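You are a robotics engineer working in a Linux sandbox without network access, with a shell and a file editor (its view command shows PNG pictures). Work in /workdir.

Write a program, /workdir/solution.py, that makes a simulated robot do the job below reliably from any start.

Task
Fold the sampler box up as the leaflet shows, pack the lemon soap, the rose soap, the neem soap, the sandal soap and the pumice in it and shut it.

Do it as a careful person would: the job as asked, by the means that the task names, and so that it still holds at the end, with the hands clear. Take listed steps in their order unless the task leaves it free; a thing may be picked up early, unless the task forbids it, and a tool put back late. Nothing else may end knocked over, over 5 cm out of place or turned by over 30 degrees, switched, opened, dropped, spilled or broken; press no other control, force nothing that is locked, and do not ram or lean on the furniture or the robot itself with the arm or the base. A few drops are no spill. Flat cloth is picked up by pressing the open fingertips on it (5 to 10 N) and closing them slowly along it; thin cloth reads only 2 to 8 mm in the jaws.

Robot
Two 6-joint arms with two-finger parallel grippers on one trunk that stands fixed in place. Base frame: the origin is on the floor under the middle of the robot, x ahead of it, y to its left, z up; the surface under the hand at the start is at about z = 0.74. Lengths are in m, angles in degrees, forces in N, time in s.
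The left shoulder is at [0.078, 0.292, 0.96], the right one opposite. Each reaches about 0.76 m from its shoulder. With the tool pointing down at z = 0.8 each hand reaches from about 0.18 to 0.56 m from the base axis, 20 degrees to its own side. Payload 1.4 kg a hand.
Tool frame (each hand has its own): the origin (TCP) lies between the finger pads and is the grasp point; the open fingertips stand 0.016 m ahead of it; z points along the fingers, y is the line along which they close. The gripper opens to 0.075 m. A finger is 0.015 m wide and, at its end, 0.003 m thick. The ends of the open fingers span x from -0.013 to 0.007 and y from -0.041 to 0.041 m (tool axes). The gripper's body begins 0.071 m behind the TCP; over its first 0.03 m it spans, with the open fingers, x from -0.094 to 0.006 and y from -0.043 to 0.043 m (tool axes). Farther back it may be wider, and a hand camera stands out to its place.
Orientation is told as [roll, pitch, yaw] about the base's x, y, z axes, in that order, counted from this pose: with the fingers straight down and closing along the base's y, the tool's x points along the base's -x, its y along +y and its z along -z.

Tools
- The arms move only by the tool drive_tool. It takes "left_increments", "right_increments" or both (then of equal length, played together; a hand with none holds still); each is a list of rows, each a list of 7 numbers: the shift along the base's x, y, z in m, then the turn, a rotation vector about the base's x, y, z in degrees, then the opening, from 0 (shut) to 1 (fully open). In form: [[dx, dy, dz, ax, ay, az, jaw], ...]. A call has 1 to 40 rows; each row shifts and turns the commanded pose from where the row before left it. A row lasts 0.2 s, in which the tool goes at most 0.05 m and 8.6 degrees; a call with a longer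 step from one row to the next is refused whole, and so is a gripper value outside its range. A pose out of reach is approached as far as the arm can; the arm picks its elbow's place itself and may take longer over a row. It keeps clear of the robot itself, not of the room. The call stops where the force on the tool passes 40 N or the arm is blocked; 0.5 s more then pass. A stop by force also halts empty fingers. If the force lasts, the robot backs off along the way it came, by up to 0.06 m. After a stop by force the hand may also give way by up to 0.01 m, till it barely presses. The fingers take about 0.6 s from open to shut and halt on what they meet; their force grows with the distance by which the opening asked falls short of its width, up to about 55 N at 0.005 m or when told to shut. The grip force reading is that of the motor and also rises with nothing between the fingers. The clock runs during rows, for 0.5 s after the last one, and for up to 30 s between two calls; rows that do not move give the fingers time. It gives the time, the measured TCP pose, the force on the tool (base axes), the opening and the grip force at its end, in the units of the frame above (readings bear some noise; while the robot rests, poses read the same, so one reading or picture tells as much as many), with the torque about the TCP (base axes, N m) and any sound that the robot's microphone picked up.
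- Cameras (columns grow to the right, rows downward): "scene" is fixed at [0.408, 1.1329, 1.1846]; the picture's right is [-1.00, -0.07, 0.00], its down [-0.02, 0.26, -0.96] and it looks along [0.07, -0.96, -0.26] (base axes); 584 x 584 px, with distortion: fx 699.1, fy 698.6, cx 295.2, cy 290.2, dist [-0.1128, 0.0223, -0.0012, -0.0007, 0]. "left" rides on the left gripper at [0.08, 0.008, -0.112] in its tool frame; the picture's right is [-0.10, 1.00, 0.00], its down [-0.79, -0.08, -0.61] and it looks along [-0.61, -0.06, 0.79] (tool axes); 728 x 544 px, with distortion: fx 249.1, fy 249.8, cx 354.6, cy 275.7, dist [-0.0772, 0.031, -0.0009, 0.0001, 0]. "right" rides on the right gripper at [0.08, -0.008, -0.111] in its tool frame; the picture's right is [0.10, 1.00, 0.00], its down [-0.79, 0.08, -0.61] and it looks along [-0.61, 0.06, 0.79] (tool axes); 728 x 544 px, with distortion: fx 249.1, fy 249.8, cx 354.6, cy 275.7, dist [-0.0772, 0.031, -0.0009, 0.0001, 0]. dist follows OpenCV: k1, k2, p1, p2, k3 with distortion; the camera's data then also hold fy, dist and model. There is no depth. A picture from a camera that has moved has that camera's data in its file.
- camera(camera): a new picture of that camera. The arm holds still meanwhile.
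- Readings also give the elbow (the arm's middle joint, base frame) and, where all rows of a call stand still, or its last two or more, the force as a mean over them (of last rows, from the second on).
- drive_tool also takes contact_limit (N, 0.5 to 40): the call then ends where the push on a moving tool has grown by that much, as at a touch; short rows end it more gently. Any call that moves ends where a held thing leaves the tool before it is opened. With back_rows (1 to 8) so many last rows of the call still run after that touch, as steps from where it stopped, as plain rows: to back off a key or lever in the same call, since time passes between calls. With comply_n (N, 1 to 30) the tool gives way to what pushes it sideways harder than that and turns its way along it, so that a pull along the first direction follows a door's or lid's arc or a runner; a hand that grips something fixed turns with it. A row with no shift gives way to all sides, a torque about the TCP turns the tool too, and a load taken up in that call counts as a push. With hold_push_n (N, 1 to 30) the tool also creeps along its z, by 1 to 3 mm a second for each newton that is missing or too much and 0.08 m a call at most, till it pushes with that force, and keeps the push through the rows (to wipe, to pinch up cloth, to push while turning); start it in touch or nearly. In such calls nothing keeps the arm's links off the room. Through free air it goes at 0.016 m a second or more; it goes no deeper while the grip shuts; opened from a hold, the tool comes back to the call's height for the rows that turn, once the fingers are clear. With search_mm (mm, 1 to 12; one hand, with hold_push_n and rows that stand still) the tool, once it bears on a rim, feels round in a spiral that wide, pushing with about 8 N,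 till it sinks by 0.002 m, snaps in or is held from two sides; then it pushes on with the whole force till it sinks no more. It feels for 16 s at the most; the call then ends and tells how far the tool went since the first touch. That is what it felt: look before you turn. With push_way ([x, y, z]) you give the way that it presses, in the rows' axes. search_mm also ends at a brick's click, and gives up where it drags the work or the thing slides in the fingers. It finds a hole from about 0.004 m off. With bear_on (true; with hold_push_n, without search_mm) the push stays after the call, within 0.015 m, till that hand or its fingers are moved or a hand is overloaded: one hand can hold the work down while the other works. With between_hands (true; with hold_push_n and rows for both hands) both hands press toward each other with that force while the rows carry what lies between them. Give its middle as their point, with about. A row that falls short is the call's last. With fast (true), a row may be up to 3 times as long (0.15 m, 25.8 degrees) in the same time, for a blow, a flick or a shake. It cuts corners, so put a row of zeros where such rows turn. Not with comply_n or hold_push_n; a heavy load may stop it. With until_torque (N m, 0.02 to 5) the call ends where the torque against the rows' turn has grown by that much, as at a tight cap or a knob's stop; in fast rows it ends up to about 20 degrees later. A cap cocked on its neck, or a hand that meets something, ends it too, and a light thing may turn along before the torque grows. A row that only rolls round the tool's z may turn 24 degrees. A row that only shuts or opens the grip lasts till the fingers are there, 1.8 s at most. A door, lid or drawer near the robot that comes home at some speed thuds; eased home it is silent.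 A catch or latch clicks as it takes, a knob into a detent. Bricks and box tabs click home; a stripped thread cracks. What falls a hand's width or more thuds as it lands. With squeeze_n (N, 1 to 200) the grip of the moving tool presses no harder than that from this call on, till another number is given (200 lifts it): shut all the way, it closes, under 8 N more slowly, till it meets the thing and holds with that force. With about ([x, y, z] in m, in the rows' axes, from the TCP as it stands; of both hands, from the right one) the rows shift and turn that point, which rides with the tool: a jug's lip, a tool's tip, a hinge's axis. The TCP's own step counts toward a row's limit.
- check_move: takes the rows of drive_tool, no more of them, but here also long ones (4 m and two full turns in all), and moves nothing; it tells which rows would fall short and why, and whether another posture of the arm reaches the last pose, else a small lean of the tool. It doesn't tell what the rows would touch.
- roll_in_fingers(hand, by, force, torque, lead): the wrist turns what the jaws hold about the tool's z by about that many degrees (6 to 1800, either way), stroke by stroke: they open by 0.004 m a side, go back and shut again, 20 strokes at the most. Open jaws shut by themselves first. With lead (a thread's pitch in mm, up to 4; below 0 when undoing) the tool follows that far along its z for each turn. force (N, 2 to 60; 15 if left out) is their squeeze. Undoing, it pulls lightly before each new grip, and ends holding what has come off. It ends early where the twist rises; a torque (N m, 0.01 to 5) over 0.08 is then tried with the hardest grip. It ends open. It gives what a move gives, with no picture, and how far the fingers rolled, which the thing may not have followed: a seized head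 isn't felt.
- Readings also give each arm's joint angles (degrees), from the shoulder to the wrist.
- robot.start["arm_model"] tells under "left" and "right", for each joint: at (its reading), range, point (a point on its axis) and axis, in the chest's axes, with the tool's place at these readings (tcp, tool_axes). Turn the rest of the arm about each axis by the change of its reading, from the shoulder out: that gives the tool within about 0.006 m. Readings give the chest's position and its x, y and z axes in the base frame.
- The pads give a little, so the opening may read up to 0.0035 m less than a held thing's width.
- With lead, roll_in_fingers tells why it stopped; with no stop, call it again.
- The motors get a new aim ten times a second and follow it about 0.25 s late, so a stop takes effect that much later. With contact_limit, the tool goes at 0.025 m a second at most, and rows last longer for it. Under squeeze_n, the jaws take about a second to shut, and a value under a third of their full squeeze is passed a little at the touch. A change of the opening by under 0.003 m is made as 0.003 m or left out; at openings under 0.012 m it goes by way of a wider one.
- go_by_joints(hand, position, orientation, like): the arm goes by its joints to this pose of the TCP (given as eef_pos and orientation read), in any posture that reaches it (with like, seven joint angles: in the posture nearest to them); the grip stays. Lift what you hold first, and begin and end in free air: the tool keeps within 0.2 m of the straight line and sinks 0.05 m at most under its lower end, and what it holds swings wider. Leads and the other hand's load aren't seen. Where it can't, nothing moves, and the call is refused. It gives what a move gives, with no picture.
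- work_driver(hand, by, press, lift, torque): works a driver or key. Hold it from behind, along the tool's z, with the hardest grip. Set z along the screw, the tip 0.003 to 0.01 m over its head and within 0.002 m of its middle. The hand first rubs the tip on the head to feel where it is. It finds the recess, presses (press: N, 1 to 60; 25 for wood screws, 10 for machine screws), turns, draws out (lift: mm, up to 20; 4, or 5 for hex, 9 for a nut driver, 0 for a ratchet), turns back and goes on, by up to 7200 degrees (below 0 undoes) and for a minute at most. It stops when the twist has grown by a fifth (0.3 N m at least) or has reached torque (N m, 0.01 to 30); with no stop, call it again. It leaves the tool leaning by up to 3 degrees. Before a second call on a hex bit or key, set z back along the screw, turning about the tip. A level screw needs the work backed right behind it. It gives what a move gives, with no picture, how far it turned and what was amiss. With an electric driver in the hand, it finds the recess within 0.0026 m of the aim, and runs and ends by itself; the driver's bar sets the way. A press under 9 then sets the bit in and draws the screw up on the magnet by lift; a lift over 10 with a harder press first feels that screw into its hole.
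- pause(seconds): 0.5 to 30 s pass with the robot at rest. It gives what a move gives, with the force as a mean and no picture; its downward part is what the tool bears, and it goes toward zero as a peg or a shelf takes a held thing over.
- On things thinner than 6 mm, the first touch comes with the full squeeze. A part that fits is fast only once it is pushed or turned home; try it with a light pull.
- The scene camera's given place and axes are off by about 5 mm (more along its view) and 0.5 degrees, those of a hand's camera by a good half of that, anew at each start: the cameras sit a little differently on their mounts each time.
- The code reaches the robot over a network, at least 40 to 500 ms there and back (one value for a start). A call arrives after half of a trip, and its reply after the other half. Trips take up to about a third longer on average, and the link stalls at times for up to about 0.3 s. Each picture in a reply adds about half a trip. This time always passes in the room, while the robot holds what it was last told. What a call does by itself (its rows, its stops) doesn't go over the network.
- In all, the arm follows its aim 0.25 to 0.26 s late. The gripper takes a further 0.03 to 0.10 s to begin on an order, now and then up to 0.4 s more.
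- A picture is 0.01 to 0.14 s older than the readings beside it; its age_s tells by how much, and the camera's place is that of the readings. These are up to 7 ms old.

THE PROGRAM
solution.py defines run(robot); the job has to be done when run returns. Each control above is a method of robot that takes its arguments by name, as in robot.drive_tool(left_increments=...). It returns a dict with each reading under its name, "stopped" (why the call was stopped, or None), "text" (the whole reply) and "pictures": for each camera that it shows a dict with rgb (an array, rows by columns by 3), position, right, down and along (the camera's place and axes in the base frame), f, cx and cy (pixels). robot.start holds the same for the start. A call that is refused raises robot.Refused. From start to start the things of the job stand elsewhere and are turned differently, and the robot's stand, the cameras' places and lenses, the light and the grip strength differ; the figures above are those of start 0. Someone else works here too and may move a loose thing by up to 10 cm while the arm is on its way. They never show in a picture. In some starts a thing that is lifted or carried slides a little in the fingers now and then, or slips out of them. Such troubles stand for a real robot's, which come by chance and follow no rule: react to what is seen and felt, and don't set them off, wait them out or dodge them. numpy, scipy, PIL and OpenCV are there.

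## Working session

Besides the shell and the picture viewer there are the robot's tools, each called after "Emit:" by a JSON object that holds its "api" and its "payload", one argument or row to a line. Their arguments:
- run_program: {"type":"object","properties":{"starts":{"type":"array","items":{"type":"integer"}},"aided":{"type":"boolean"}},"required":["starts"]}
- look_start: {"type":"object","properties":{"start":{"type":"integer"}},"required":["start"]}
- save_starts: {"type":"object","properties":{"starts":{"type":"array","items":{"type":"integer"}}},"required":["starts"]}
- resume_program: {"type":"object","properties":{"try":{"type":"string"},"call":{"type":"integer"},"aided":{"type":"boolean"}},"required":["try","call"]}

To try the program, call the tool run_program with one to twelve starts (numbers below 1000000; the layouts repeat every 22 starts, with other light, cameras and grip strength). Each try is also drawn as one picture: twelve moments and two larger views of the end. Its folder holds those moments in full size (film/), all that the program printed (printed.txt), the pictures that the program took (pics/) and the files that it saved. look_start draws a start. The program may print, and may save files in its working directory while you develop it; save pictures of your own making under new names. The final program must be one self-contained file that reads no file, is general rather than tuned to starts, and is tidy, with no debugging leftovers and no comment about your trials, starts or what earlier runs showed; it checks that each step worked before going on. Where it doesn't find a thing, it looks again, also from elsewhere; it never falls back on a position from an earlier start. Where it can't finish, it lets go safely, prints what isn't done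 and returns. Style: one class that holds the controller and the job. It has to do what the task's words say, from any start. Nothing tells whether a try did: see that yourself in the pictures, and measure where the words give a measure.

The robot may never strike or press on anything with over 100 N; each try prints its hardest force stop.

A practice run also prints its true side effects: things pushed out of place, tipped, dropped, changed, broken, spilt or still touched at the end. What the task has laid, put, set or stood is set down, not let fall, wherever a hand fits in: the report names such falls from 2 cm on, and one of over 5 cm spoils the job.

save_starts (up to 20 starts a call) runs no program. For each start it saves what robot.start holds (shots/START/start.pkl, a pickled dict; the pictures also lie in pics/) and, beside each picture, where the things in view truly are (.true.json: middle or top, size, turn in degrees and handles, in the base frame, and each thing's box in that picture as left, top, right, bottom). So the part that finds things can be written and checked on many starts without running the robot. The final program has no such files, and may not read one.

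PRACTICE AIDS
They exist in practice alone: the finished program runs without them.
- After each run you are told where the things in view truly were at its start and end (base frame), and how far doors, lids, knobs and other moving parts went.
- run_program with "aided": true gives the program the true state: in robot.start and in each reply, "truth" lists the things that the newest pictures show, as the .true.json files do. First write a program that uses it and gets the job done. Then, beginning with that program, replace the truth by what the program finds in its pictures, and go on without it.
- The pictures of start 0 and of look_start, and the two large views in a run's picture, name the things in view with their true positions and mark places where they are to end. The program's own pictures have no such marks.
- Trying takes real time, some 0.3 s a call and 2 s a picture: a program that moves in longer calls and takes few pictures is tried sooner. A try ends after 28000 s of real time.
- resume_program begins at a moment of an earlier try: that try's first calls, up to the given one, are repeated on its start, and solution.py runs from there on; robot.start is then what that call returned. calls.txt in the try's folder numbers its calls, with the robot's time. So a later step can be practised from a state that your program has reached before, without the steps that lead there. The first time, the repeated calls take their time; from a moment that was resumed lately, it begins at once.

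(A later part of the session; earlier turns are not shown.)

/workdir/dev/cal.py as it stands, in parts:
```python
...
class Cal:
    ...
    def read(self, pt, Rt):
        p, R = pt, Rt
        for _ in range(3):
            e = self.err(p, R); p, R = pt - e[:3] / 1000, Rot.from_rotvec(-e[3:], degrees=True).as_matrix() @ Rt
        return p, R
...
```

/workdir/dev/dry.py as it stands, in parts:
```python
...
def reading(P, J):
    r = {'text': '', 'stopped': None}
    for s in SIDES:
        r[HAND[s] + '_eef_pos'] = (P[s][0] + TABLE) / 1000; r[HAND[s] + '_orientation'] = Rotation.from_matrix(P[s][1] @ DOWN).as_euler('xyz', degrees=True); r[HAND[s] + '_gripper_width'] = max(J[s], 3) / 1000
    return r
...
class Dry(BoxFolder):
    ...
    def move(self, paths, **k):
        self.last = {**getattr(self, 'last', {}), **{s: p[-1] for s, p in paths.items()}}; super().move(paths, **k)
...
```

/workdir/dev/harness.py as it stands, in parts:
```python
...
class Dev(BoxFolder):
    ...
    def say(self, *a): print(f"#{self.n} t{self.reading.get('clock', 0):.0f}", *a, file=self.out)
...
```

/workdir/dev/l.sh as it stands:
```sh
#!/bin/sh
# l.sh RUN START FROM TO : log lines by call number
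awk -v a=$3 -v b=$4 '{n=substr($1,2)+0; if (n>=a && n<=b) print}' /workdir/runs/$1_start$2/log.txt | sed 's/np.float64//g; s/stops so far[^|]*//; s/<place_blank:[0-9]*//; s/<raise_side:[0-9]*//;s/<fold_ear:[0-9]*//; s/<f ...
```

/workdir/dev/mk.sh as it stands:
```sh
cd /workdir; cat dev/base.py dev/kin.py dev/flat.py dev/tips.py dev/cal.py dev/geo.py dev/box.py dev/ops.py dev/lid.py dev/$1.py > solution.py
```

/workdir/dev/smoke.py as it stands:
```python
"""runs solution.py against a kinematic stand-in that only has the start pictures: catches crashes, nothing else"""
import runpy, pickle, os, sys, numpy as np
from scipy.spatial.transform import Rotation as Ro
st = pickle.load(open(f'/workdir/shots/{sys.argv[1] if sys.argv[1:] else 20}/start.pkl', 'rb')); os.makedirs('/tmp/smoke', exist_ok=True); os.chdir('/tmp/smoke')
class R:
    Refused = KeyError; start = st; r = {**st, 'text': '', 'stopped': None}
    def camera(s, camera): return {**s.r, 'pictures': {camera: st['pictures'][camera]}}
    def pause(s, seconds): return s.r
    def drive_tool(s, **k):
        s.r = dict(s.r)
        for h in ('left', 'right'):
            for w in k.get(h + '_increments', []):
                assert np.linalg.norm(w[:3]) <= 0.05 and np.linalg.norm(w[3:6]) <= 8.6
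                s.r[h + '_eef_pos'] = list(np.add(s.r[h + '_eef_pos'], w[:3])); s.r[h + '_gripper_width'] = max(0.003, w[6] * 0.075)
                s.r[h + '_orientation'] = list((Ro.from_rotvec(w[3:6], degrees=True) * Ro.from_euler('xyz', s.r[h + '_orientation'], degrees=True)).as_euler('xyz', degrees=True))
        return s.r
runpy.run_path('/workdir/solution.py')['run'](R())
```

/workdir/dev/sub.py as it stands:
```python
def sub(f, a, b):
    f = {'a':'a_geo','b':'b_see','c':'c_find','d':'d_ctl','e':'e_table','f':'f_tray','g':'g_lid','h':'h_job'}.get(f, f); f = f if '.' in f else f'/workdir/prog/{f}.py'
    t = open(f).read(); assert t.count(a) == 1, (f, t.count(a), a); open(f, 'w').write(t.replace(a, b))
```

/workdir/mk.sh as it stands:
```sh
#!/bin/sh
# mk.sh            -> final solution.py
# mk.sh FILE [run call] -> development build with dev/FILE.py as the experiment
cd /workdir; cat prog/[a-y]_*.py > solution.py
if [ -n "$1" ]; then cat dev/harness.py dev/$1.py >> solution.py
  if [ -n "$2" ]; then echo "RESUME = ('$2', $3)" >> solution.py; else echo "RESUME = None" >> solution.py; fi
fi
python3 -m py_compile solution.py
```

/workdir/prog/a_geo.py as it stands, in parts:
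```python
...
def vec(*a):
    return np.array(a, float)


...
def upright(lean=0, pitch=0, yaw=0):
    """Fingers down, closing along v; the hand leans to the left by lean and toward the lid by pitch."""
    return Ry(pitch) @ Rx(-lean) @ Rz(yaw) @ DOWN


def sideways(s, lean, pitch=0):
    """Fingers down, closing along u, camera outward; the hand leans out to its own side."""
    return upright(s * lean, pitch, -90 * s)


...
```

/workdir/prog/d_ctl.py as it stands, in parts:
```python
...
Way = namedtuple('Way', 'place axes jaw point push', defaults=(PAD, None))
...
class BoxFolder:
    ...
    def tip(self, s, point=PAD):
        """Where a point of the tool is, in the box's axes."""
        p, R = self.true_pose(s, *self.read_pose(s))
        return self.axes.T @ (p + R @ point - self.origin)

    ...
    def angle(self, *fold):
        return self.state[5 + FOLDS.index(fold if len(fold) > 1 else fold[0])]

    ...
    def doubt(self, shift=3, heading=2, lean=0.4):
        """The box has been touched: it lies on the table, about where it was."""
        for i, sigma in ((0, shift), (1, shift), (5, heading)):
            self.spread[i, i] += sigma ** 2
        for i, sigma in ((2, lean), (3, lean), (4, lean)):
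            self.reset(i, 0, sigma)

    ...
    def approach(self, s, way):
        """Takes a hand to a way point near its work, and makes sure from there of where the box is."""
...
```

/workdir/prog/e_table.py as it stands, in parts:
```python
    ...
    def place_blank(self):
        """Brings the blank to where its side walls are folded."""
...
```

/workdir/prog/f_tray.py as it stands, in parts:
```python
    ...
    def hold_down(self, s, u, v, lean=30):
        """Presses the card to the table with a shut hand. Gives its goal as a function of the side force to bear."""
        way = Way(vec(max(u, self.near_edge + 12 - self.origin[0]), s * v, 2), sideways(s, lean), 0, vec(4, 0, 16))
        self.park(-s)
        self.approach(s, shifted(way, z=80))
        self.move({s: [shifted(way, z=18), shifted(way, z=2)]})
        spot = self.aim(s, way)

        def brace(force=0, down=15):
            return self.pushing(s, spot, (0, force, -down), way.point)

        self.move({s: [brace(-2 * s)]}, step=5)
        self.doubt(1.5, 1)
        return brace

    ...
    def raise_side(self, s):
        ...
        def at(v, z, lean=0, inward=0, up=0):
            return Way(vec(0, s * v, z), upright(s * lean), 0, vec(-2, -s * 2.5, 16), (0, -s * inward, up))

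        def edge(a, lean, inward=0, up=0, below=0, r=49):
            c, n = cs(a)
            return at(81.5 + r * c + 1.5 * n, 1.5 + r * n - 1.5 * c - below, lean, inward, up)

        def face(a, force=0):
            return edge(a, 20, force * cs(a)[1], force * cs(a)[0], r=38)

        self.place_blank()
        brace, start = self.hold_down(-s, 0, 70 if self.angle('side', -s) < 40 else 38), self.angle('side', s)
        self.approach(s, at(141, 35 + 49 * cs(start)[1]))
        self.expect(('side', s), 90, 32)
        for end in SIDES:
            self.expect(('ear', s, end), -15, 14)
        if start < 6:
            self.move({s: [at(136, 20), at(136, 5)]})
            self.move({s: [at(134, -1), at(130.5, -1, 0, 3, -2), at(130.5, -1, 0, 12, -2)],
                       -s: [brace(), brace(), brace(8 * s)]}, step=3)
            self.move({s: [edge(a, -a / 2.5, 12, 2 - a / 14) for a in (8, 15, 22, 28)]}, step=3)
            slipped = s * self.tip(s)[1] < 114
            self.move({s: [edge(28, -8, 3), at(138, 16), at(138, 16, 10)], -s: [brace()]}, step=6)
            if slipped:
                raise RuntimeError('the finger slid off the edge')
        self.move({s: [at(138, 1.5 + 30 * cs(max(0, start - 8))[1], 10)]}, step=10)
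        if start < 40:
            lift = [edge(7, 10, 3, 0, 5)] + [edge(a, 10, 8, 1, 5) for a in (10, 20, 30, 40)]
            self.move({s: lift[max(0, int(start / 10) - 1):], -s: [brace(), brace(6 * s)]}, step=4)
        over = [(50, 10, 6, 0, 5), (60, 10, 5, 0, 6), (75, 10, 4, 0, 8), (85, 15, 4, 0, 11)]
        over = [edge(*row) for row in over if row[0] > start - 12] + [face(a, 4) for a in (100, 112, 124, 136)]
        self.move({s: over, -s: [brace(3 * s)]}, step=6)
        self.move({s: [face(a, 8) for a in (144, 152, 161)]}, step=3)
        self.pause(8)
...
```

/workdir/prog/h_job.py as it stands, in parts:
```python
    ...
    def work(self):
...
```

```bash
cd /workdir && for s in 7 10 0; do echo == $s; X='approach:2\|park\|inspect\|drag_blank' dev/l.sh 078 $s 36 85 | cut -c1-165; done
```

```text
== 7
#36 place_blank:12 LOOK right ok 168/176 s3 0.1s [358,-72,-3 e+5,+6,+0.4]
#39 approach:4<hold_down:4 LOOK right ok 242/242 s1 0.1s [358,-72,-3 e+5,+7,+0.4]
#40 hold_down:5 r@1,-66,8 w0.0 F-1,-0,2 [358,-72,-3] 
#41 hold_down:11 r@-2,-67,3 w0.0 F-0,-2,16 [358,-72,-3] 
#43 approach:4 LOOK left ok 102/105 s1 0.1s [358,-72,-3 e+5,+7,+0.7]
#44 raise_side:19 l@-1,139,7 w0.0 F-0,0,0 [358,-72,-3] 
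#45 raise_side:20 l@-1,128,1 w0.0 F2,8,4 r@-2,-66,4 w0.0 F-1,-5,10 [358,-71,-3] 
#46 raise_side:22 l@-0,126,25 w0.0 F0,9,-1 [358,-72,-3 t4] sl13 sr4 
#47 raise_side:24 l@-0,142,15 w0.0 F2,-1,-0 r@-1,-69,3 w0.0 F-0,-1,12 [358,-72,-3] 
#48 raise_side:27 l@-0,142,1 w0.0 F-0,-1,-0 [358,-72,-3] 
#49 raise_side:30 l@4,100,32 w0.0 F-1,1,-0 r@-2,-65,4 w0.0 F-1,-5,11 [358,-71,-3] 
#50 raise_side:33 l@1,53,29 w0.0 F-2,-0,1 r@-2,-66,3 w0.0 F-0,-2,13 [358,-71,-3] 
#51 raise_side:34 l@1,50,10 w0.0 F-0,0,-0 [358,-71,-3] 
#52 raise_side:35 [358,-70,-3] 
#53 raise_side:36 l@0,118,74 w0.0 F-2,2,0 [358,-70,-3] 
#54 unhold:2 r@-1,-65,5 w0.0 F0,1,2 [358,-70,-3] 
#55 unhold:3 r@4,-112,89 w0.0 F2,-0,-2 [358,-70,-3] 
#58 ===== fold the left side up [358,-70,-3 e+5,+6,+1.1] sl0
#61 approach:4<hold_down:4 LOOK right ok 243/243 s4 0.1s [358,-70,-3 e+5,+5,+0.9] fl1~
#62 hold_down:5 r@1,-64,7 w0.0 F0,-0,1 [358,-70,-3] 
#63 hold_down:11 r@-2,-65,4 w0.0 F-0,-2,14 [358,-70,-3] 
#65 approach:4 LOOK left ok 99/103 s2 0.1s [358,-70,-3 e+4,+7,+1.2] fl1
#66 raise_side:19 l@1,139,6 w0.0 F-0,0,1 [358,-70,-3] 
#67 raise_side:20 l@-1,127,1 w0.0 F1,7,0 r@-2,-63,5 w0.0 F-2,-6,12 [358,-72,-3] 
#68 raise_side:22 l@6,88,22 w0.0 F-1,1,0 [359,-87,-3] 
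#69 raise_side:24 l@1,141,15 w0.0 F2,-1,-0 r@-0,-62,4 w0.0 F-1,1,8 [359,-87,-3] 
#69 TROUBLE RuntimeError('the finger slid off the edge')
#70 unpinch:3<let_go:10 l@3,149,68 w12.0 F0,0,-0 [359,-87,-3] 
#71 unpinch:3<let_go:10 r@1,-89,52 w12.0 F-0,1,-1 [359,-87,-3] 
#78 END [359,-87,-3 e+6,+7,+1.1]
== 10
#36 place_blank:12 LOOK right ok 171/180 s4 0.1s [367,17,-4 e-4,+3,-0.1]
#39 approach:4<hold_down:4 LOOK right ok 247/255 s2 0.1s [367,17,-4 e-4,+3,-0.0]
#40 hold_down:5 r@1,-65,7 w0.0 F0,-1,0 [367,17,-4] 
#41 hold_down:11 r@-2,-66,4 w0.0 F-1,-2,16 [367,17,-4] 
#43 approach:4 LOOK left ok 100/103 s1 0.1s [367,17,-4 e-5,+3,+0.1]
#44 raise_side:19 l@-1,139,6 w0.0 F-1,0,1 [367,17,-4] 
#45 raise_side:20 l@-2,129,1 w0.0 F-2,11,1 r@-2,-64,4 w0.0 F-1,-8,13 [367,17,-4] 
#46 raise_side:22 l@-1,126,25 w0.0 F-0,11,-0 [367,17,-4 t3] sl14 sr3 
#47 raise_side:24 l@-1,141,15 w0.0 F2,-1,-1 r@-1,-68,3 w0.0 F-0,-1,14 [367,17,-4] 
#48 raise_side:27 l@0,142,2 w0.0 F-0,-0,1 [367,17,-4] 
#49 raise_side:30 l@-0,126,27 w0.0 F-0,8,-0 r@-2,-66,5 w0.0 F-1,-6,17 [367,17,-4 t4] sl10 sr4 
#50 raise_side:33 l@-2,120,36 w0.0 F1,0,-0 r@-0,-64,6 w0.0 F0,-1,1 [367,17,-4] !| stopped in row 6 (right hand): the force on the tool passed its limit at 40 N (the 
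#50 TROUBLE RuntimeError('stopped in row 6 (right hand): the force on the tool passed its limit at 40 N (the readings are from after the stop); the commanded pose is
#51 unpinch:3<let_go:10 l@-1,125,87 w12.0 F0,1,-0 [367,17,-4] !
#52 unpinch:3<let_go:10 r@-2,-95,48 w12.0 F1,1,-1 [369,17,-4] !
#58 ===== fold the left side up [369,17,-4 e-4,+2,+0.3]
#60 approach:4<hold_down:4 LOOK right ok 259/262 s5 0.1s [369,17,-4 e-4,+2,+0.3]
#61 hold_down:5 r@-2,-67,6 w0.0 F0,-0,1 [369,17,-4] !
#62 hold_down:11 r@-4,-67,3 w0.0 F-0,-2,17 [369,17,-4] !
#64 approach:4 LOOK left ok 101/103 s1 0.1s [369,17,-4 e-5,+2,+0.6]
#65 raise_side:19 l@2,138,6 w0.0 F-0,0,1 [369,17,-4] !
#66 raise_side:20 l@1,130,1 w0.0 F2,9,5 r@-4,-66,4 w0.0 F0,-6,17 [369,17,-4] !
#67 raise_side:22 l@2,127,25 w0.0 F-0,11,0 [369,16,-4 t3] sl14 sr3 !
#68 raise_side:24 l@1,141,15 w0.0 F2,-0,-1 r@-4,-68,3 w0.0 F-1,-2,16 [369,17,-4] !
#69 raise_side:27 l@1,141,1 w0.0 F0,-0,-0 [369,17,-4] !
#70 raise_side:30 l@4,102,30 w0.0 F0,0,-2 r@-4,-66,4 w0.0 F-0,-3,13 [369,17,-4] !
#71 raise_side:33 l@3,53,29 w0.0 F-0,1,0 r@-4,-67,3 w0.0 F-1,-2,15 [369,17,-4] !
#72 raise_side:34 l@3,49,10 w0.0 F-1,1,0 [369,17,-4] !
#73 raise_side:35 [369,17,-4] !
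#74 raise_side:36 l@3,118,74 w0.0 F0,-1,-1 [369,17,-3] !
#75 unhold:2 r@-2,-66,5 w0.0 F1,-0,3 [369,17,-3] !
#76 unhold:3 r@-2,-116,83 w0.0 F1,1,-2 [369,17,-3] !
#83 END [369,17,-3 e-4,+2,-0.4]
== 0
#36 place_blank:12 LOOK right ok 174/183 s4 0.1s [382,0,-1 e-8,+3,-0.4]
#39 approach:4<hold_down:4 LOOK right ok 243/245 s3 0.1s [382,0,-1 e-7,+3,-0.4]
#40 hold_down:5 r@2,-64,8 w0.0 F0,0,1 [382,0,-1] 
#41 hold_down:11 r@-3,-66,3 w0.0 F1,-2,13 [382,0,-1] 
#43 approach:4 LOOK left ok 109/111 s0 0.1s [382,0,-1 e-7,+3,-0.2]
#44 raise_side:19 l@-0,138,6 w0.0 F0,0,1 [382,0,-1] 
#45 raise_side:20 l@-1,128,1 w0.0 F0,11,2 r@-3,-64,4 w0.0 F2,-5,10 [382,0,-1] 
#46 raise_side:22 l@-2,126,25 w0.0 F-1,11,0 [381,-1,0 t4] sl12 sr4 
#47 raise_side:24 l@-1,128,23 w0.0 F0,1,-0 r@-2,-66,5 w0.1 F-0,0,3 [381,-1,0] !| stopped in row 7 (right hand): the force on the tool passed its limit at 40 N (the r
#47 TROUBLE RuntimeError('stopped in row 7 (right hand): the force on the tool passed its limit at 40 N (the readings are from after the stop); the commanded pose is
#48 unpinch:3<let_go:10 l@2,121,76 w12.0 F-1,0,-2 [381,-1,0] !
#49 unpinch:3<let_go:10 r@-8,-93,49 w12.0 F1,1,-0 [381,-1,0] !
#52 ===== fold the left side up [381,-1,0 e-5,+2,-0.6] fl1
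#55 approach:4<hold_down:4 LOOK right ok 253/260 s3 0.1s [381,-1,0 e-6,+1,-0.8] fl1~
#56 hold_down:5 r@-1,-67,6 w0.0 F0,0,1 [381,-1,0] !
#57 hold_down:11 r@-4,-67,2 w0.0 F-0,-3,16 [381,-1,0] !
#59 approach:4 LOOK left ok 104/107 s1 0.1s [381,-1,0 e-6,+2,-0.4] fl1
#60 raise_side:19 l@1,140,7 w0.0 F-1,1,1 [381,-1,0] !
#61 raise_side:20 l@-0,128,1 w0.0 F1,10,4 r@-4,-66,3 w0.0 F1,-6,17 [380,-1,0] !
#62 raise_side:22 l@0,127,24 w0.0 F-1,11,0 [380,-1,0 t3] sl13 sr3 !
#63 raise_side:24 l@1,130,22 w0.0 F-1,1,0 r@-0,-66,5 w0.3 F1,1,5 [380,-1,0] !| stopped in row 8 (right hand): the force on the tool passed its limit at 40 N (the rea
#63 TROUBLE RuntimeError('stopped in row 8 (right hand): the force on the tool passed its limit at 40 N (the readings are from after the stop); the commanded pose is
#64 unpinch:3<let_go:10 l@2,123,74 w12.0 F-1,1,0 [380,-1,0] !
#65 unpinch:3<let_go:10 r@-9,-96,49 w12.0 F0,0,-1 [380,-1,0] !
#69 END [380,-1,0 e-5,+2,-0.5] fl1
```

```bash
cd /workdir && python3 - <<'E'
exec(open('dev/sub.py').read())
sub('f',"brace, start = self.hold_down(-s, 0, 70 if self.angle('side', -s) < 40 else 38), self.angle('side', s)","brace, start = self.hold_down(-s, -20, 25), self.angle('side', s)\n        u = -20 if start < 6 else 35")
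sub('f',"return Way(vec(0, s * v, z), upright(s * lean), 0, vec(-2, -s * 2.5, 16)","return Way(vec(u, s * v, z), upright(s * lean), 0, vec(-2, -s * 2.5, 16)")
sub('f',"def brace(force=0, down=15):","def brace(force=0, down=20):")
sub('f','''            self.move({s: [edge(28, -8, 3), at(138, 16), at(138, 16, 10)], -s: [brace()]}, step=6)
            if slipped:
                raise RuntimeError('the finger slid off the edge')
''','''            self.move({s: [edge(28, -8, 3), at(138, 16)], -s: [brace()]}, step=6)
            if slipped:
                raise RuntimeError('the finger slid off the edge')
            u = 35
            self.move({s: [at(139, 16, 10)]})
''')
sub('f',"[edge(a, -a / 2.5, 12, 2 - a / 14) for a in (8, 15, 22, 28)]","[edge(a, -a / 2.5, 11, 2 - a / 14) for a in (8, 15, 22, 28)]")
sub('f',"at(130.5, -1, 0, 12, -2)","at(130.5, -1, 0, 11, -2)")
sub('f',"self.move({s: [brace(-2 * s)]}, step=5)","self.move({s: [brace(-2 * s)]}, step=5)")
E
sh mk.sh x2 && python3 dev/smoke.py >/dev/null 2>&1; grep -c EXC /tmp/smoke/log.txt; python3 dev/dry.py 360,-70,0,tray 380,70,0,tray
```

```text
0
['360', '-70', '0', 'tray'] robot 235 s, cpu 2 s
  raise_side         arms 17@37:body/body
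  fold_ear           arms 40@33:J5/cam
['380', '70', '0', 'tray'] robot 235 s, cpu 2 s
  raise_side         arms 17@37:body/body
  inspect            reach -0@4trJ4
  fold_ear           reach -16@27rJ4  arms 42@33:cam/J5
```

```bash
cd /workdir && for c in "-20 25 30 35" "-30 25 30 45" "-30 30 35 45" "-35 28 33 45" "-40 25 30 48"; do set -- $c; sed "s/hold_down(-s, -20, 25)/hold_down(-s, $1, $2, $3)/; s/u = -20 if start < 6 else 35/u = $1 if start < 6 else $4/; s/  u = 35/  u = $4/" prog/f_tray.py > /tmp/f.py; cp prog/f_tray.py /tmp/f0.py; cp /tmp/f.py prog/f_tray.py; echo $c; python3 dev/dry.py 360,-70,0,tray | grep raise; cp /tmp/f0.py prog/f_tray.py; done; sed -n 58,66p prog/f_tray.py | cut -c1-120
```

```text
-20 25 30 35
  raise_side         arms 17@37:body/body
-30 25 30 45
  raise_side         arms 18@23:J5/J5
-30 30 35 45
  raise_side         arms 35@23:J5/J5
-35 28 33 45
  raise_side         arms 27@23:J5/J5
-40 25 30 48
  raise_side         arms 17@23:J5/J5
        over = [(50, 10, 6, 0, 5), (60, 10, 5, 0, 6), (75, 10, 4, 0, 8), (85, 15, 4, 0, 11)]
        over = [edge(*row) for row in over if row[0] > start - 12] + [face(a, 4) for a in (100, 112, 124, 136)]
        self.move({s: over, -s: [brace(3 * s)]}, step=6)
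        self.move({s: [face(a, 8) for a in (144, 152, 161)]}, step=3)
        self.pause(8)
        self.move({s: [face(a) for a in (140, 120, 100, 80, 60)] + [at(115, 75, 10)]}, step=15)
        self.unhold(-s, brace)
        self.inspect(s)
```

```bash
cd /workdir && sed -i "s/hold_down(-s, -20, 25)/hold_down(-s, -30, 28, 35)/; s/u = -20 if start < 6 else 35/u = -30 if start < 6 else 45/; s/  u = 35/  u = 45/" prog/f_tray.py && sh mk.sh x2 && python3 dev/smoke.py >/dev/null 2>&1; grep -c EXC /tmp/smoke/log.txt
```

```text
0
```

Emit:
{"api": "run_program", "payload": {
  "starts": [7,10,21,0],
  "aided": true
}}

```text
start 7: the program ran to its end; ended at 144 s after 75 calls; force stops 0; side effects: none; picture: runs/079_start7/film.png
truly, at the start (base frame, m): sampler box middle [0.395, -0.022, 0.741], turned -103.0 degrees; lemon soap middle [0.366, 0.201, 0.749], turned -100.0 degrees; sampler box inside top [0.397, -0.022, 0.743], turned -103.0 degrees; rose soap middle [0.594, -0.285, 0.749], turned -19.0 degrees; neem soap middle [0.275, 0.199, 0.749], turned -76.0 degrees; sandal soap middle [0.308, -0.264, 0.749], turned -116.0 degrees; pumice middle [0.59, 0.183, 0.749], turned -101.0 degrees; sampler box right front ear middle [0.283, -0.104, 0.741], turned to -0.0 degrees (shut 90.0, open 0.0); sampler box right side middle [0.371, -0.125, 0.741], turned to -0.0 degrees (shut 90.0, open 0.0); sampler box left front ear middle [0.332, 0.102, 0.741], turned to -0.0 degrees (shut 90.0, open 0.0); sampler box front wall middle [0.308, -0.001, 0.741], turned to -0.0 degrees (shut 90.0, open 0.0); sampler box left side middle [0.42, 0.082, 0.741], turned to -0.0 degrees (shut 90.0, open 0.0); sampler box wall top middle [0.281, 0.005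, 0.741], turned to -0.0 degrees (shut 90.0, open 0.0); sampler box inner wall middle [0.254, 0.012, 0.741], turned to 0.0 degrees (shut 90.0, open 0.0); sampler box right back ear middle [0.457, -0.145, 0.741], turned to 0.0 degrees (shut 90.0, open 0.0); sampler box back wall middle [0.482, -0.042, 0.741], turned to -0.0 degrees (shut 90.0, open 0.0)
truly, at the end (base frame, m): sampler box middle [0.361, -0.069, 0.742], turned -93.0 degrees; lemon soap middle [0.366, 0.201, 0.749], turned -100.0 degrees; sampler box inside top [0.363, -0.069, 0.743], turned -93.0 degrees; rose soap middle [0.594, -0.285, 0.749], turned -19.0 degrees; neem soap middle [0.275, 0.199, 0.749], turned -76.0 degrees; sandal soap middle [0.308, -0.264, 0.749], turned -116.0 degrees; pumice middle [0.59, 0.183, 0.749], turned -101.0 degrees; red tray middle [0.352, -0.53, 0.754], turned -90.0 degrees; sampler box left front ear middle [0.276, 0.042, 0.742], turned to 0.0 degrees (shut 90.0, open 0.0); sampler box right front ear middle [0.265, -0.17, 0.742], turned to 0.0 degrees (shut 90.0, open 0.0); sampler box right side middle [0.356, -0.175, 0.742], turned to 0.0 degrees (shut 90.0, open 0.0); sampler box left side middle [0.366, 0.037, 0.742], turned to 0.0 degrees (shut 90.0, open 0.0); sampler box right back ear middle [0.444, -0.179, 0.742], turned to 0.0 degrees (shut 90.0, open 0.0); bristle head middle [0.515, -0.475, 0.758], turned -90.0 degrees; sampler box left back ear middle [0.455, 0.033, 0.742], turned to 0.2 degrees (shut 90.0, open 0.0); sampler box front wall middle [0.272, -0.064, 0.742], turned to 0.0 degrees (shut 90.0, open 0.0)
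truly, parts that move: sampler box right front ear turns from 90 (shut) to 0 (open) degrees: -0 at the start, -0 to -0 on the way, 0 at the end; sampler box right side turns from 90 (shut) to 0 (open) degrees: -0 at the start, -0 to -0 on the way, 0 at the end; sampler box left front ear turns from 90 (shut) to 0 (open) degrees: -0 at the start, -0 to -0 on the way, 0 at the end; sampler box front wall turns from 90 (shut) to 0 (open) degrees: -0 at the start, -0 to -0 on the way, 0 at the end; sampler box left side turns from 90 (shut) to 0 (open) degrees: -0 at the start, -0 to 0.3 on the way, 0 at the end; sampler box wall top turns from 90 (shut) to 0 (open) degrees: -0 at the start, -0 to -0 on the way, -0 at the end; sampler box inner wall turns from 90 (shut) to 0 (open) degrees: 0 at the start, 0 to 0 on the way, -0 at the end; sampler box right back ear turns from 90 (shut) to 0 (open) degrees: 0 at the start, 0 to 0 on the way, 0 at the end
Trouble while trying to fold the left side up: the finger slid off the edge
Trouble while trying to fold the left side up: the finger slid off the edge
Not done: I could not fold the left side up, nor what comes after that.

start 10: the program ran to its end; ended at 130 s after 74 calls; force stops 0; side effects: none; picture: runs/079_start10/film.png
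truly, at the start (base frame, m): sampler box middle [0.379, 0.016, 0.741], turned -103.0 degrees; lemon soap middle [0.287, 0.25, 0.749], turned 61.0 degrees; sampler box inside top [0.381, 0.015, 0.743], turned -103.0 degrees; rose soap middle [0.273, -0.173, 0.749], turned -158.0 degrees; neem soap middle [0.361, 0.209, 0.749], turned -17.0 degrees; sandal soap middle [0.453, -0.177, 0.749], turned 165.0 degrees; pumice middle [0.465, 0.211, 0.749], turned -132.0 degrees; sampler box right side middle [0.356, -0.088, 0.741], turned to -0.0 degrees (shut 90.0, open 0.0); sampler box right front ear middle [0.268, -0.068, 0.741], turned to -0.0 degrees (shut 90.0, open 0.0); sampler box left front ear middle [0.314, 0.139, 0.741], turned to -0.0 degrees (shut 90.0, open 0.0); sampler box left side middle [0.402, 0.119, 0.741], turned to -0.0 degrees (shut 90.0, open 0.0); sampler box right back ear middle [0.442, -0.107, 0.741], turned to 0.0 degrees (shut 90.0, open 0.0); sampler box front wall middle [0.292, 0.035, 0.741], turned to -0.0 degrees (shut 90.0, open 0.0); sampler box wall top middle [0.265, 0.041, 0.741], turned to -0.0 degrees (shut 90.0, open 0.0); sampler box inner wall middle [0.238, 0.047, 0.741], turned to -0.0 degrees (shut 90.0, open 0.0); sampler box back wall middle [0.466, -0.004, 0.741], turned to -0.0 degrees (shut 90.0, open 0.0)
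truly, at the end (base frame, m): sampler box middle [0.368, 0.017, 0.741], turned -94.0 degrees; lemon soap middle [0.287, 0.25, 0.749], turned 61.0 degrees; sampler box inside top [0.37, 0.017, 0.743], turned -94.0 degrees; rose soap middle [0.273, -0.173, 0.749], turned -158.0 degrees; neem soap middle [0.361, 0.209, 0.749], turned -17.0 degrees; sandal soap middle [0.453, -0.177, 0.749], turned 165.0 degrees; pumice middle [0.465, 0.211, 0.749], turned -132.0 degrees; red tray middle [0.352, -0.43, 0.754], turned -90.0 degrees; sampler box left front ear middle [0.286, 0.13, 0.742], turned to 0.0 degrees (shut 90.0, open 0.0); sampler box right front ear middle [0.27, -0.082, 0.742], turned to 0.0 degrees (shut 90.0, open 0.0); sampler box right side middle [0.36, -0.089, 0.742], turned to 0.0 degrees (shut 90.0, open 0.0); sampler box left side middle [0.376, 0.123, 0.742], turned to 0.0 degrees (shut 90.0, open 0.0); sampler box right back ear middle [0.449, -0.095, 0.742], turned to 0.0 degrees (shut 90.0, open 0.0); bristle head middle [0.515, -0.375, 0.758], turned -90.0 degrees; sampler box left back ear middle [0.464, 0.116, 0.742], turned to 0.1 degrees (shut 90.0, open 0.0); sampler box wall top middle [0.251, 0.026, 0.742], turned to -0.0 degrees (shut 90.0, open 0.0)
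truly, parts that move: sampler box right side turns from 90 (shut) to 0 (open) degrees: -0 at the start, -0 to -0 on the way, 0 at the end; sampler box right front ear turns from 90 (shut) to 0 (open) degrees: -0 at the start, -0 to -0 on the way, 0 at the end; sampler box left front ear turns from 90 (shut) to 0 (open) degrees: -0 at the start, -0 to -0 on the way, 0 at the end; sampler box left side turns from 90 (shut) to 0 (open) degrees: -0 at the start, -0 to 0.1 on the way, 0 at the end; sampler box right back ear turns from 90 (shut) to 0 (open) degrees: 0 at the start, 0 to 0 on the way, 0 at the end; sampler box front wall turns from 90 (shut) to 0 (open) degrees: -0 at the start, -0 to -0 on the way, 0 at the end; sampler box wall top turns from 90 (shut) to 0 (open) degrees: -0 at the start, -0 to -0 on the way, -0 at the end; sampler box inner wall turns from 90 (shut) to 0 (open) degrees: -0 at the start, -0 to -0 on the way, -0 at the end
Trouble while trying to fold the left side up: the finger slid off the edge
Trouble while trying to fold the left side up: the finger slid off the edge
Not done: I could not fold the left side up, nor what comes after that.

start 21: the program ran to its end; ended at 221 s after 119 calls; force stops 0; side effects: none; picture: runs/079_start21/film.png
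truly, at the start (base frame, m): sampler box middle [0.466, -0.124, 0.741], turned -121.0 degrees; lemon soap middle [0.419, 0.082, 0.749], turned 40.0 degrees; sampler box inside top [0.467, -0.125, 0.743], turned -121.0 degrees; rose soap middle [0.522, -0.41, 0.749], turned 44.0 degrees; neem soap middle [0.542, 0.071, 0.749], turned 70.0 degrees; sandal soap middle [0.424, -0.34, 0.749], turned -32.0 degrees; pumice middle [0.62, 0.054, 0.749], turned 37.0 degrees; sampler box right side middle [0.411, -0.215, 0.741], turned to -0.0 degrees (shut 90.0, open 0.0); sampler box right front ear middle [0.334, -0.168, 0.741], turned to -0.0 degrees (shut 90.0, open 0.0); sampler box inner wall middle [0.342, -0.049, 0.741], turned to -0.0 degrees (shut 90.0, open 0.0); sampler box right back ear middle [0.487, -0.261, 0.741], turned to 0.0 degrees (shut 90.0, open 0.0); sampler box left front ear middle [0.443, 0.014, 0.741], turned to -0.0 degrees (shut 90.0, open 0.0); sampler box wall top middle [0.366, -0.063, 0.741], turned to -0.0 degrees (shut 90.0, open 0.0); sampler box front wall middle [0.389, -0.078, 0.741], turned to -0.0 degrees (shut 90.0, open 0.0); sampler box back wall middle [0.542, -0.17, 0.741], turned to -0.0 degrees (shut 90.0, open 0.0); sampler box right lid wing middle [0.567, -0.297, 0.741], turned to 0.0 degrees (shut 90.0, open 0.0)
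truly, at the end (base frame, m): sampler box middle [0.391, -0.037, 0.742], turned -92.0 degrees; lemon soap middle [0.423, 0.156, 0.749], turned 0.0 degrees; sampler box inside top [0.392, -0.037, 0.743], turned -92.0 degrees; rose soap middle [0.522, -0.41, 0.749], turned 44.0 degrees; neem soap middle [0.499, 0.16, 0.749], turned 90.0 degrees; sandal soap middle [0.424, -0.34, 0.749], turned -32.0 degrees; pumice middle [0.352, 0.151, 0.749], turned 58.0 degrees; sampler box left front ear middle [0.303, 0.072, 0.742], turned to 0.0 degrees (shut 90.0, open 0.0); sampler box right front ear middle [0.297, -0.14, 0.742], turned to 0.0 degrees (shut 90.0, open 0.0); sampler box left side middle [0.394, 0.069, 0.742], turned to 0.1 degrees (shut 90.0, open 0.0); sampler box right side middle [0.387, -0.143, 0.742], turned to 0.0 degrees (shut 90.0, open 0.0); sampler box right back ear middle [0.476, -0.145, 0.742], turned to 0.2 degrees (shut 90.0, open 0.0); sampler box left back ear middle [0.482, 0.067, 0.742], turned to 0.1 degrees (shut 90.0, open 0.0); sampler box wall top middle [0.273, -0.033, 0.742], turned to -0.0 degrees (shut 90.0, open 0.0); sampler box inner wall middle [0.246, -0.033, 0.742], turned to -0.0 degrees (shut 90.0, open 0.0); sampler box front wall middle [0.301, -0.034, 0.742], turned to 0.0 degrees (shut 90.0, open 0.0)
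truly, parts that move: sampler box right side turns from 90 (shut) to 0 (open) degrees: -0 at the start, -0 to -0 on the way, 0 at the end; sampler box right front ear turns from 90 (shut) to 0 (open) degrees: -0 at the start, -0 to -0 on the way, 0 at the end; sampler box inner wall turns from 90 (shut) to 0 (open) degrees: -0 at the start, -0 to -0 on the way, -0 at the end; sampler box right back ear turns from 90 (shut) to 0 (open) degrees: 0 at the start, 0 to 0.2 on the way, 0.2 at the end; sampler box left front ear turns from 90 (shut) to 0 (open) degrees: -0 at the start, -0 to -0 on the way, 0 at the end; sampler box wall top turns from 90 (shut) to 0 (open) degrees: -0 at the start, -0 to -0 on the way, -0 at the end; sampler box front wall turns from 90 (shut) to 0 (open) degrees: -0 at the start, -0 to -0 on the way, 0 at the end; sampler box back wall turns from 90 (shut) to 0 (open) degrees: -0 at the start, -0 to -0 on the way, -0 at the end
Trouble while trying to fold the left side up: the finger slid off the edge
Trouble while trying to fold the left side up: the finger slid off the edge
Not done: I could not fold the left side up, nor what comes after that.

start 0: the program ran to its end; ended at 395 s after 164 calls; force stops 0; side effects: none; picture: runs/079_start0/film.png
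truly, at the start (base frame, m): sampler box middle [0.43, -0.001, 0.741], turned -89.0 degrees; lemon soap middle [0.334, 0.197, 0.749], turned 147.0 degrees; sampler box inside top [0.432, -0.001, 0.743], turned -89.0 degrees; rose soap middle [0.461, -0.211, 0.749], turned -100.0 degrees; neem soap middle [0.627, 0.235, 0.749], turned 140.0 degrees; sandal soap middle [0.368, -0.192, 0.749], turned -151.0 degrees; pumice middle [0.493, 0.192, 0.749], turned -55.0 degrees; sampler box right front ear middle [0.341, -0.108, 0.741], turned to -0.0 degrees (shut 90.0, open 0.0); sampler box wall top middle [0.313, -0.002, 0.741], turned to -0.0 degrees (shut 90.0, open 0.0); sampler box front wall middle [0.341, -0.002, 0.741], turned to -0.0 degrees (shut 90.0, open 0.0); sampler box inner wall middle [0.285, -0.002, 0.741], turned to -0.0 degrees (shut 90.0, open 0.0); sampler box right side middle [0.431, -0.107, 0.741], turned to -0.0 degrees (shut 90.0, open 0.0); sampler box right back ear middle [0.52, -0.106, 0.741], turned to 0.0 degrees (shut 90.0, open 0.0); sampler box left front ear middle [0.339, 0.104, 0.741], turned to -0.0 degrees (shut 90.0, open 0.0); sampler box back wall middle [0.519, 0.0, 0.741], turned to -0.0 degrees (shut 90.0, open 0.0); sampler box left side middle [0.429, 0.105, 0.741], turned to -0.0 degrees (shut 90.0, open 0.0)
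truly, at the end (base frame, m): sampler box middle [0.375, 0.005, 0.742], turned -92.0 degrees; lemon soap middle [0.334, 0.197, 0.749], turned 147.0 degrees; sampler box inside top [0.376, 0.005, 0.743], turned -92.0 degrees; rose soap middle [0.461, -0.211, 0.749], turned -100.0 degrees; neem soap middle [0.627, 0.235, 0.749], turned 140.0 degrees; sandal soap middle [0.368, -0.192, 0.749], turned -151.0 degrees; pumice middle [0.493, 0.192, 0.749], turned -55.0 degrees; sampler box right side middle [0.371, -0.078, 0.766], turned to 86.7 degrees (shut 90.0, open 0.0); sampler box right back ear middle [0.433, -0.053, 0.768], turned to 90.0 degrees (shut 90.0, open 0.0); sampler box right front ear middle [0.311, -0.046, 0.768], turned to 89.3 degrees (shut 90.0, open 0.0); sampler box left back ear middle [0.438, 0.056, 0.765], turned to 88.6 degrees (shut 90.0, open 0.0); sampler box left front ear middle [0.311, 0.059, 0.765], turned to 82.2 degrees (shut 90.0, open 0.0); sampler box back wall middle [0.464, 0.001, 0.742], turned to -0.0 degrees (shut 90.0, open 0.0); sampler box left side middle [0.378, 0.086, 0.766], turned to 91.8 degrees (shut 90.0, open 0.0); sampler box front wall middle [0.285, 0.008, 0.742], turned to 0.1 degrees (shut 90.0, open 0.0); sampler box wall top middle [0.257, 0.01, 0.742], turned to 0.1 degrees (shut 90.0, open 0.0)
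truly, parts that move: sampler box right front ear turns from 90 (shut) to 0 (open) degrees: -0 at the start, -51.6 to 153.3 on the way, 89.3 at the end; sampler box wall top turns from 90 (shut) to 0 (open) degrees: -0 at the start, -0 to 0.1 on the way, 0.1 at the end; sampler box front wall turns from 90 (shut) to 0 (open) degrees: -0 at the start, -0.6 to 0.4 on the way, 0.1 at the end; sampler box inner wall turns from 90 (shut) to 0 (open) degrees: -0 at the start, -0 to -0 on the way, -0 at the end; sampler box right side turns from 90 (shut) to 0 (open) degrees: -0 at the start, -0 to 152.7 on the way, 86.7 at the end; sampler box right back ear turns from 90 (shut) to 0 (open) degrees: 0 at the start, -51.5 to 154.5 on the way, 90 at the end; sampler box left front ear turns from 90 (shut) to 0 (open) degrees: -0 at the start, -61.7 to 143.9 on the way, 82.2 at the end; sampler box back wall turns from 90 (shut) to 0 (open) degrees: -0 at the start, -0.6 to 1.7 on the way, -0 at the end
```

```bash
cd /workdir; for s in 7 10 0; do echo == $s; X='approach:2\|park\|inspect\|drag_blank\|unpinch' dev/l.sh 079 $s 38 $([ $s = 0 ] && echo 50 || echo 66) | cut -c1-125; done
```

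```text
== 7
#39 approach:4<hold_down:4 LOOK right ok 161/167 s5 0.1s [358,-71,-3 e+5,+7,+0.9]
#40 hold_down:5 r@-30,-24,8 w0.0 F1,-1,1 [358,-71,-3] 
#41 hold_down:11 r@-32,-27,3 w0.0 F-1,-4,20 [358,-71,-3] 
#43 approach:4 LOOK left ok 104/106 s1 0.1s [358,-70,-3 e+4,+7,+1.1]
#44 raise_side:20 l@-30,139,7 w0.0 F-0,-0,0 [358,-70,-3] 
#45 raise_side:21 l@-30,129,1 w0.0 F-0,10,-0 r@-32,-25,4 w0.0 F-2,-9,21 [358,-70,-3] 
#46 raise_side:23 l@-24,91,23 w0.0 F-1,0,1 [358,-70,-3] 
#47 raise_side:25 l@-31,142,16 w0.0 F1,-1,-2 r@-31,-27,3 w0.0 F-2,-3,19 [358,-70,-3] 
#47 TROUBLE RuntimeError('the finger slid off the edge')
#55 ===== fold the left side up [360,-70,-3 e+5,+7,+0.9]
#58 approach:4<hold_down:4 LOOK right ok 152/160 s2 0.1s [360,-70,-3 e+5,+6,+0.9]
#59 hold_down:5 r@-29,-24,8 w0.0 F0,0,1 [360,-70,-3] 
#60 hold_down:11 r@-32,-26,3 w0.0 F-1,-4,21 [360,-70,-3] 
#62 approach:4 LOOK left ok 104/106 s1 0.1s [360,-69,-3 e+4,+6,+1.1]
#63 raise_side:20 l@-31,139,6 w0.0 F-1,1,-0 [360,-69,-3] 
#64 raise_side:21 l@-30,130,1 w0.0 F2,9,0 r@-32,-25,4 w0.0 F-3,-7,17 [360,-69,-3] 
#65 raise_side:23 l@-24,92,23 w0.0 F-1,2,1 [360,-69,-3] 
#66 raise_side:25 l@-31,142,15 w0.0 F0,0,-1 r@-31,-26,3 w0.0 F-2,-4,22 [360,-69,-3] 
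#66 TROUBLE RuntimeError('the finger slid off the edge')
== 10
#39 approach:4<hold_down:4 LOOK right ok 176/188 s3 0.1s [367,17,-4 e-5,+3,-0.2]
#40 hold_down:5 r@-30,-24,8 w0.0 F0,-0,0 [367,17,-4] 
#41 hold_down:11 r@-32,-26,4 w0.0 F-1,-4,22 [367,17,-4] 
#43 approach:4 LOOK left ok 104/106 s2 0.1s [367,17,-4 e-6,+3,+0.1]
#44 raise_side:20 l@-31,140,5 w0.0 F-1,0,1 [367,17,-4] 
#45 raise_side:21 l@-32,130,0 w0.0 F2,9,3 r@-32,-24,5 w0.0 F1,-7,20 [367,17,-4] 
#46 raise_side:23 l@-25,96,22 w0.0 F-1,0,0 [367,17,-4] 
#47 raise_side:25 l@-31,142,15 w0.0 F0,-1,-1 r@-32,-27,3 w0.0 F-0,-1,18 [367,17,-4] 
#47 TROUBLE RuntimeError('the finger slid off the edge')
#55 ===== fold the left side up [367,17,-4 e-4,+2,-0.3] fl0
#57 approach:4<hold_down:4 LOOK right ok 186/188 s7 0.1s [367,17,-4 e-4,+1,-0.2]
#58 hold_down:5 r@-32,-25,9 w0.0 F1,0,1 [367,17,-4] 
#59 hold_down:11 r@-35,-27,4 w0.0 F-1,-3,23 [367,17,-4] 
#61 approach:4 LOOK left ok 104/106 s3 0.1s [367,17,-4 e-5,+2,+0.1]
#62 raise_side:20 l@-31,139,5 w0.0 F-1,-1,1 [367,17,-4] 
#63 raise_side:21 l@-32,130,0 w0.0 F0,7,3 r@-34,-25,4 w0.0 F-1,-6,21 [367,17,-4] 
#64 raise_side:23 l@-26,96,21 w0.0 F-1,1,0 [367,17,-4] 
#65 raise_side:25 l@-31,142,15 w0.0 F1,-0,-0 r@-34,-28,3 w0.0 F-1,-3,22 [367,17,-4] 
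#65 TROUBLE RuntimeError('the finger slid off the edge')
== 0
#39 approach:4<hold_down:4 LOOK right ok 178/189 s4 0.4s [383,1,-1 e-7,+2,-0.3] B-0 L-0~ wl0~
#40 hold_down:5 r@-28,-23,8 w0.0 F-0,0,2 [383,1,-1] 
#41 hold_down:11 r@-35,-26,3 w0.0 F0,-2,20 [383,1,-1] 
#43 approach:4 LOOK left ok 103/108 s1 0.1s [383,1,-1 e-7,+2,-0.1] B0 L-0~ wr0~(3)
#44 raise_side:20 l@-30,138,6 w0.0 F-0,-0,0 [383,1,-1] 
#45 raise_side:21 l@-31,129,1 w0.0 F2,9,1 r@-34,-24,4 w0.0 F1,-6,20 [383,1,-1] 
#46 raise_side:23 l@-30,123,25 w0.0 F-1,9,-0 [383,1,-1] sl29 
#47 raise_side:25 l@-31,139,17 w0.0 F1,-1,-0 r@-35,-28,2 w0.0 F-1,-1,22 [383,1,-1] sl10 
#48 raise_side:29 l@45,141,16 w0.0 F2,-1,-1 [383,1,-1] sl10 
#49 raise_side:30 l@45,140,3 w0.0 F-1,-0,1 [383,1,-1] sl10 
#50 raise_side:33 l@44,119,27 w0.0 F1,6,0 r@-34,-25,4 w0.0 F1,-5,18 [383,1,-1] sl38 
```

```bash
cd /workdir && python3 - <<'E'
exec(open('dev/off.py').read())
for run,st,ns in (('079',7,(39,43,62)),('078',7,(39,43,65)),('079',0,(39,43)),('079',10,(39,43))):
    for n in ns:
        d=pickle.load(open(f'runs/{run}_start{st}/lk/{n:04d}.pkl','rb')); print(run,st,n,d['tb']['centre'],d['tb'].get('tilt'),d['T'].get('sl'))
E
grep -n "truth" dev/base.py | head -5; ls runs/079_start7/film | head -20; cat dev/off.py | sed -n 13,35p | cut -c1-190
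```

```text
079 7 39 [0.358, -0.071, 0.742] 0 -0.0
079 7 43 [0.358, -0.07, 0.741] 0 0.0
079 7 62 [0.36, -0.069, 0.741] 0 0.0
078 7 39 [0.358, -0.072, 0.742] 0 -0.0
078 7 43 [0.358, -0.072, 0.741] 0 -0.0
078 7 65 [0.358, -0.07, 0.741] 0 0.0
079 0 39 [0.383, 0.001, 0.742] 0 -0.0
079 0 43 [0.383, 0.001, 0.741] 0 -0.0
079 10 39 [0.367, 0.017, 0.742] 0 -0.0
079 10 43 [0.367, 0.017, 0.741] 0 0.0
28:        self.truth = {}
31:        for t in r.get('truth') or []: self.truth[t['name'].replace('sampler box ', '')] = t
32:        self.seen = [t['name'].replace('sampler box ', '') for t in r.get('truth') or []]
36:        b = self.truth.get('sampler box', {})
37:        return f"B{[round(c * 1000) for c in b.get('centre', [])]} {b.get('yaw'):.0f} t{b.get('tilt')} " + ' '.join(f"{ab(n)}={self.truth[n]['now']:.0f}" for n in sorted(self.seen) if abs(self.truth[n].get('now', 0)) > 0.5 and not (getattr(self, 'terse', 0) and 'lid' not in n and n != 'back wall'))
00_0s.png
01_2s.png
02_18s.png
03_30s.png
04_36s.png
05_57s.png
06_68s.png
07_86s.png
08_98s.png
09_111s.png
10_135s.png
11_144s.png
class Fake:
    def __init__(s, read): s.start = read
    def camera(s, camera): return {'pictures': {camera: s.pic}, 'text': ''}
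def overlay(B, view, rgb, k=2, state=None):
    a = B.aimed(view); im = cv2.resize(np.ascontiguousarray(rgb[..., ::-1]), None, fx=k, fy=k, interpolation=cv2.INTER_CUBIC)
    m = cv2.resize(np.isfinite(view.screen).astype(np.uint8), None, fx=k, fy=k); cv2.drawContours(im, cv2.findContours(m, cv2.RETR_LIST, 1)[0], -1, (120, 60, 0), 1)
    e = seen_edges(a, B.state if state is None else state, np.ones(len(EDGES.panel), bool))
    for p, o in zip(e.pixel, e.outline): cv2.circle(im, tuple(np.round(((p + 0.5) * k - 0.5) * 16).astype(int)), 20, (0, 0, 255) if o else (0, 255, 0), -1, cv2.LINE_AA, 4)
    return im
def sheet(ims, c=2, f='/workdir/v/a.png'):
    h, w = max(i.shape[0] for i in ims), max(i.shape[1] for i in ims); ims = [np.pad(i, ((0, h - i.shape[0]), (0, w - i.shape[1]), (0, 0))) for i in ims]
    while len(ims) % c: ims.append(ims[0] * 0)
    cv2.imwrite(f, np.vstack([np.hstack(ims[i:i + c]) for i in range(0, len(ims), c)]))
import types; sys.modules['sol'] = types.ModuleType('sol'); sys.modules['sol'].Goal = Goal; sys.modules['sol'].Way = Way
def lk(run, start, n=None):
    fs = sorted(glob.glob(rundir(run, start) + '/lk/*.pkl')); return [int(os.path.basename(f)[:4]) for f in fs] if n is None else pickle.load(open(rundir(run, start) + f'/lk/{n:04d}.pkl', 'r
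def revive(d, final=None):
    """a BoxFolder as it was before a logged picture, the view and the rgb"""
    rgb = cv2.imdecode(d['png'], 1)[..., ::-1]; F = Fake({**d['read'], 'text': ''}); F.pic = {**d['pic'], 'rgb': rgb}; B = BoxFolder(F); B.__dict__.update(pickle.loads(d['snap']))
    if final: B.__dict__.update({k: copy.deepcopy(final[k]) for k in ('state', 'spread', 'visited', 'mounts')})
    return B, B.picture(d['s']), rgb
def ck(run, start, n=None):
    fs = sorted(glob.glob(rundir(run, start) + '/ck/*.pkl'), key=lambda f: int(os.path.basename(f)[:-4])); return pickle.load(open(fs[-1] if n is None else rundir(run, start) + f'/ck/{n}.pkl
```

```bash
cd /workdir && cat > dev/x4.py <<'E'
def experiment(D):
    s = 1
    experiment.stop = 'fold the left'
    try: D.work()
    except Stop: pass
    D.place_blank()
    V = {'pad': lambda l: (upright(s * l), 75, vec(-2, s * 37.5, 16)), 'back': lambda l: (upright(s * l), 0, vec(-2, -s * 2.5, 16)),
         'in': lambda l: (upright(s * l), 20, vec(-2, -s * 12.5, 16)), 'edge': lambda l: (sideways(s, l), 0, vec(-8, 0, 16))}
    def pry(brace, down, kind, lean, N, press, step):
        R, jaw, pt = V[kind](lean)
        at = lambda v, z, n=0, up=0: Way(vec(0, s * v, z), R, jaw, pt, (0, -s * n, up))
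        D.approach(s, at(139, 30))
        D.move({s: [at(136, 20), at(136, 5)]})
        D.move({s: [at(134, -1), at(130.5, -1, 2, -press), at(130.5, -1, N, -press)], -s: [brace(0, down), brace(0, down), brace(0.7 * N * s, down)]}, step=3)
        out = f'{D.tip(s, pt).round(1)[1:]} F{np.round(D.axes.T @ D.reading["left_wrist_force"])[1:]}'
        for z in (4, 10):
            D.move({s: [at(130.5 - z * z / 98, z, N, 0)]}, step=step)
            out += f' | {D.tip(s, pt).round(1)[1:]} sl {D.T.get("sl")}'
            if s * D.tip(s, pt)[1] < 118: break
        D.say('RESULT', down, kind, lean, N, press, step, out)
        if s * D.tip(s, pt)[1] > 118: D.move({s: [at(130.5, 2, N * 0.7, 0)]}, step=3)
        else: D.move({s: [at(125, 12)], -s: [brace(0, down)]}, step=8)
        D.move({s: [at(136, 5), at(140, 8), at(140, 30)], -s: [brace(0, down)]}, step=6); D.doubt(2, 1)
    try:
        brace = D.hold_down(-s, 0, 28, 35)
        for v in (('back', 0, 11, 2, 3), ('back', 0, 11, 2, 0.7), ('back', 0, 11, 7, 3), ('back', -10, 11, 2, 3), ('back', 10, 11, 2, 3), ('back', 18, 11, 4, 3), ('back', 0, 6, 2, 3), ('back', 0, 16, 2, 3), ('pad', 4, 11, 2, 3), ('pad', 14, 11, 4, 3), ('in', -12, 11, 2, 3)):
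            pry(brace, 20, *v)
        pry(brace, 12, 'back', 0, 8, 2, 3)
    except RuntimeError as e: D.say('ERR', e)
E
sh mk.sh x4 && python3 dev/smoke.py >/dev/null 2>&1; grep -A12 EXC /tmp/smoke/log.txt | tail -3
```

```text
RuntimeError: the box does not slide to its place

#227 t0 END  L0~
```

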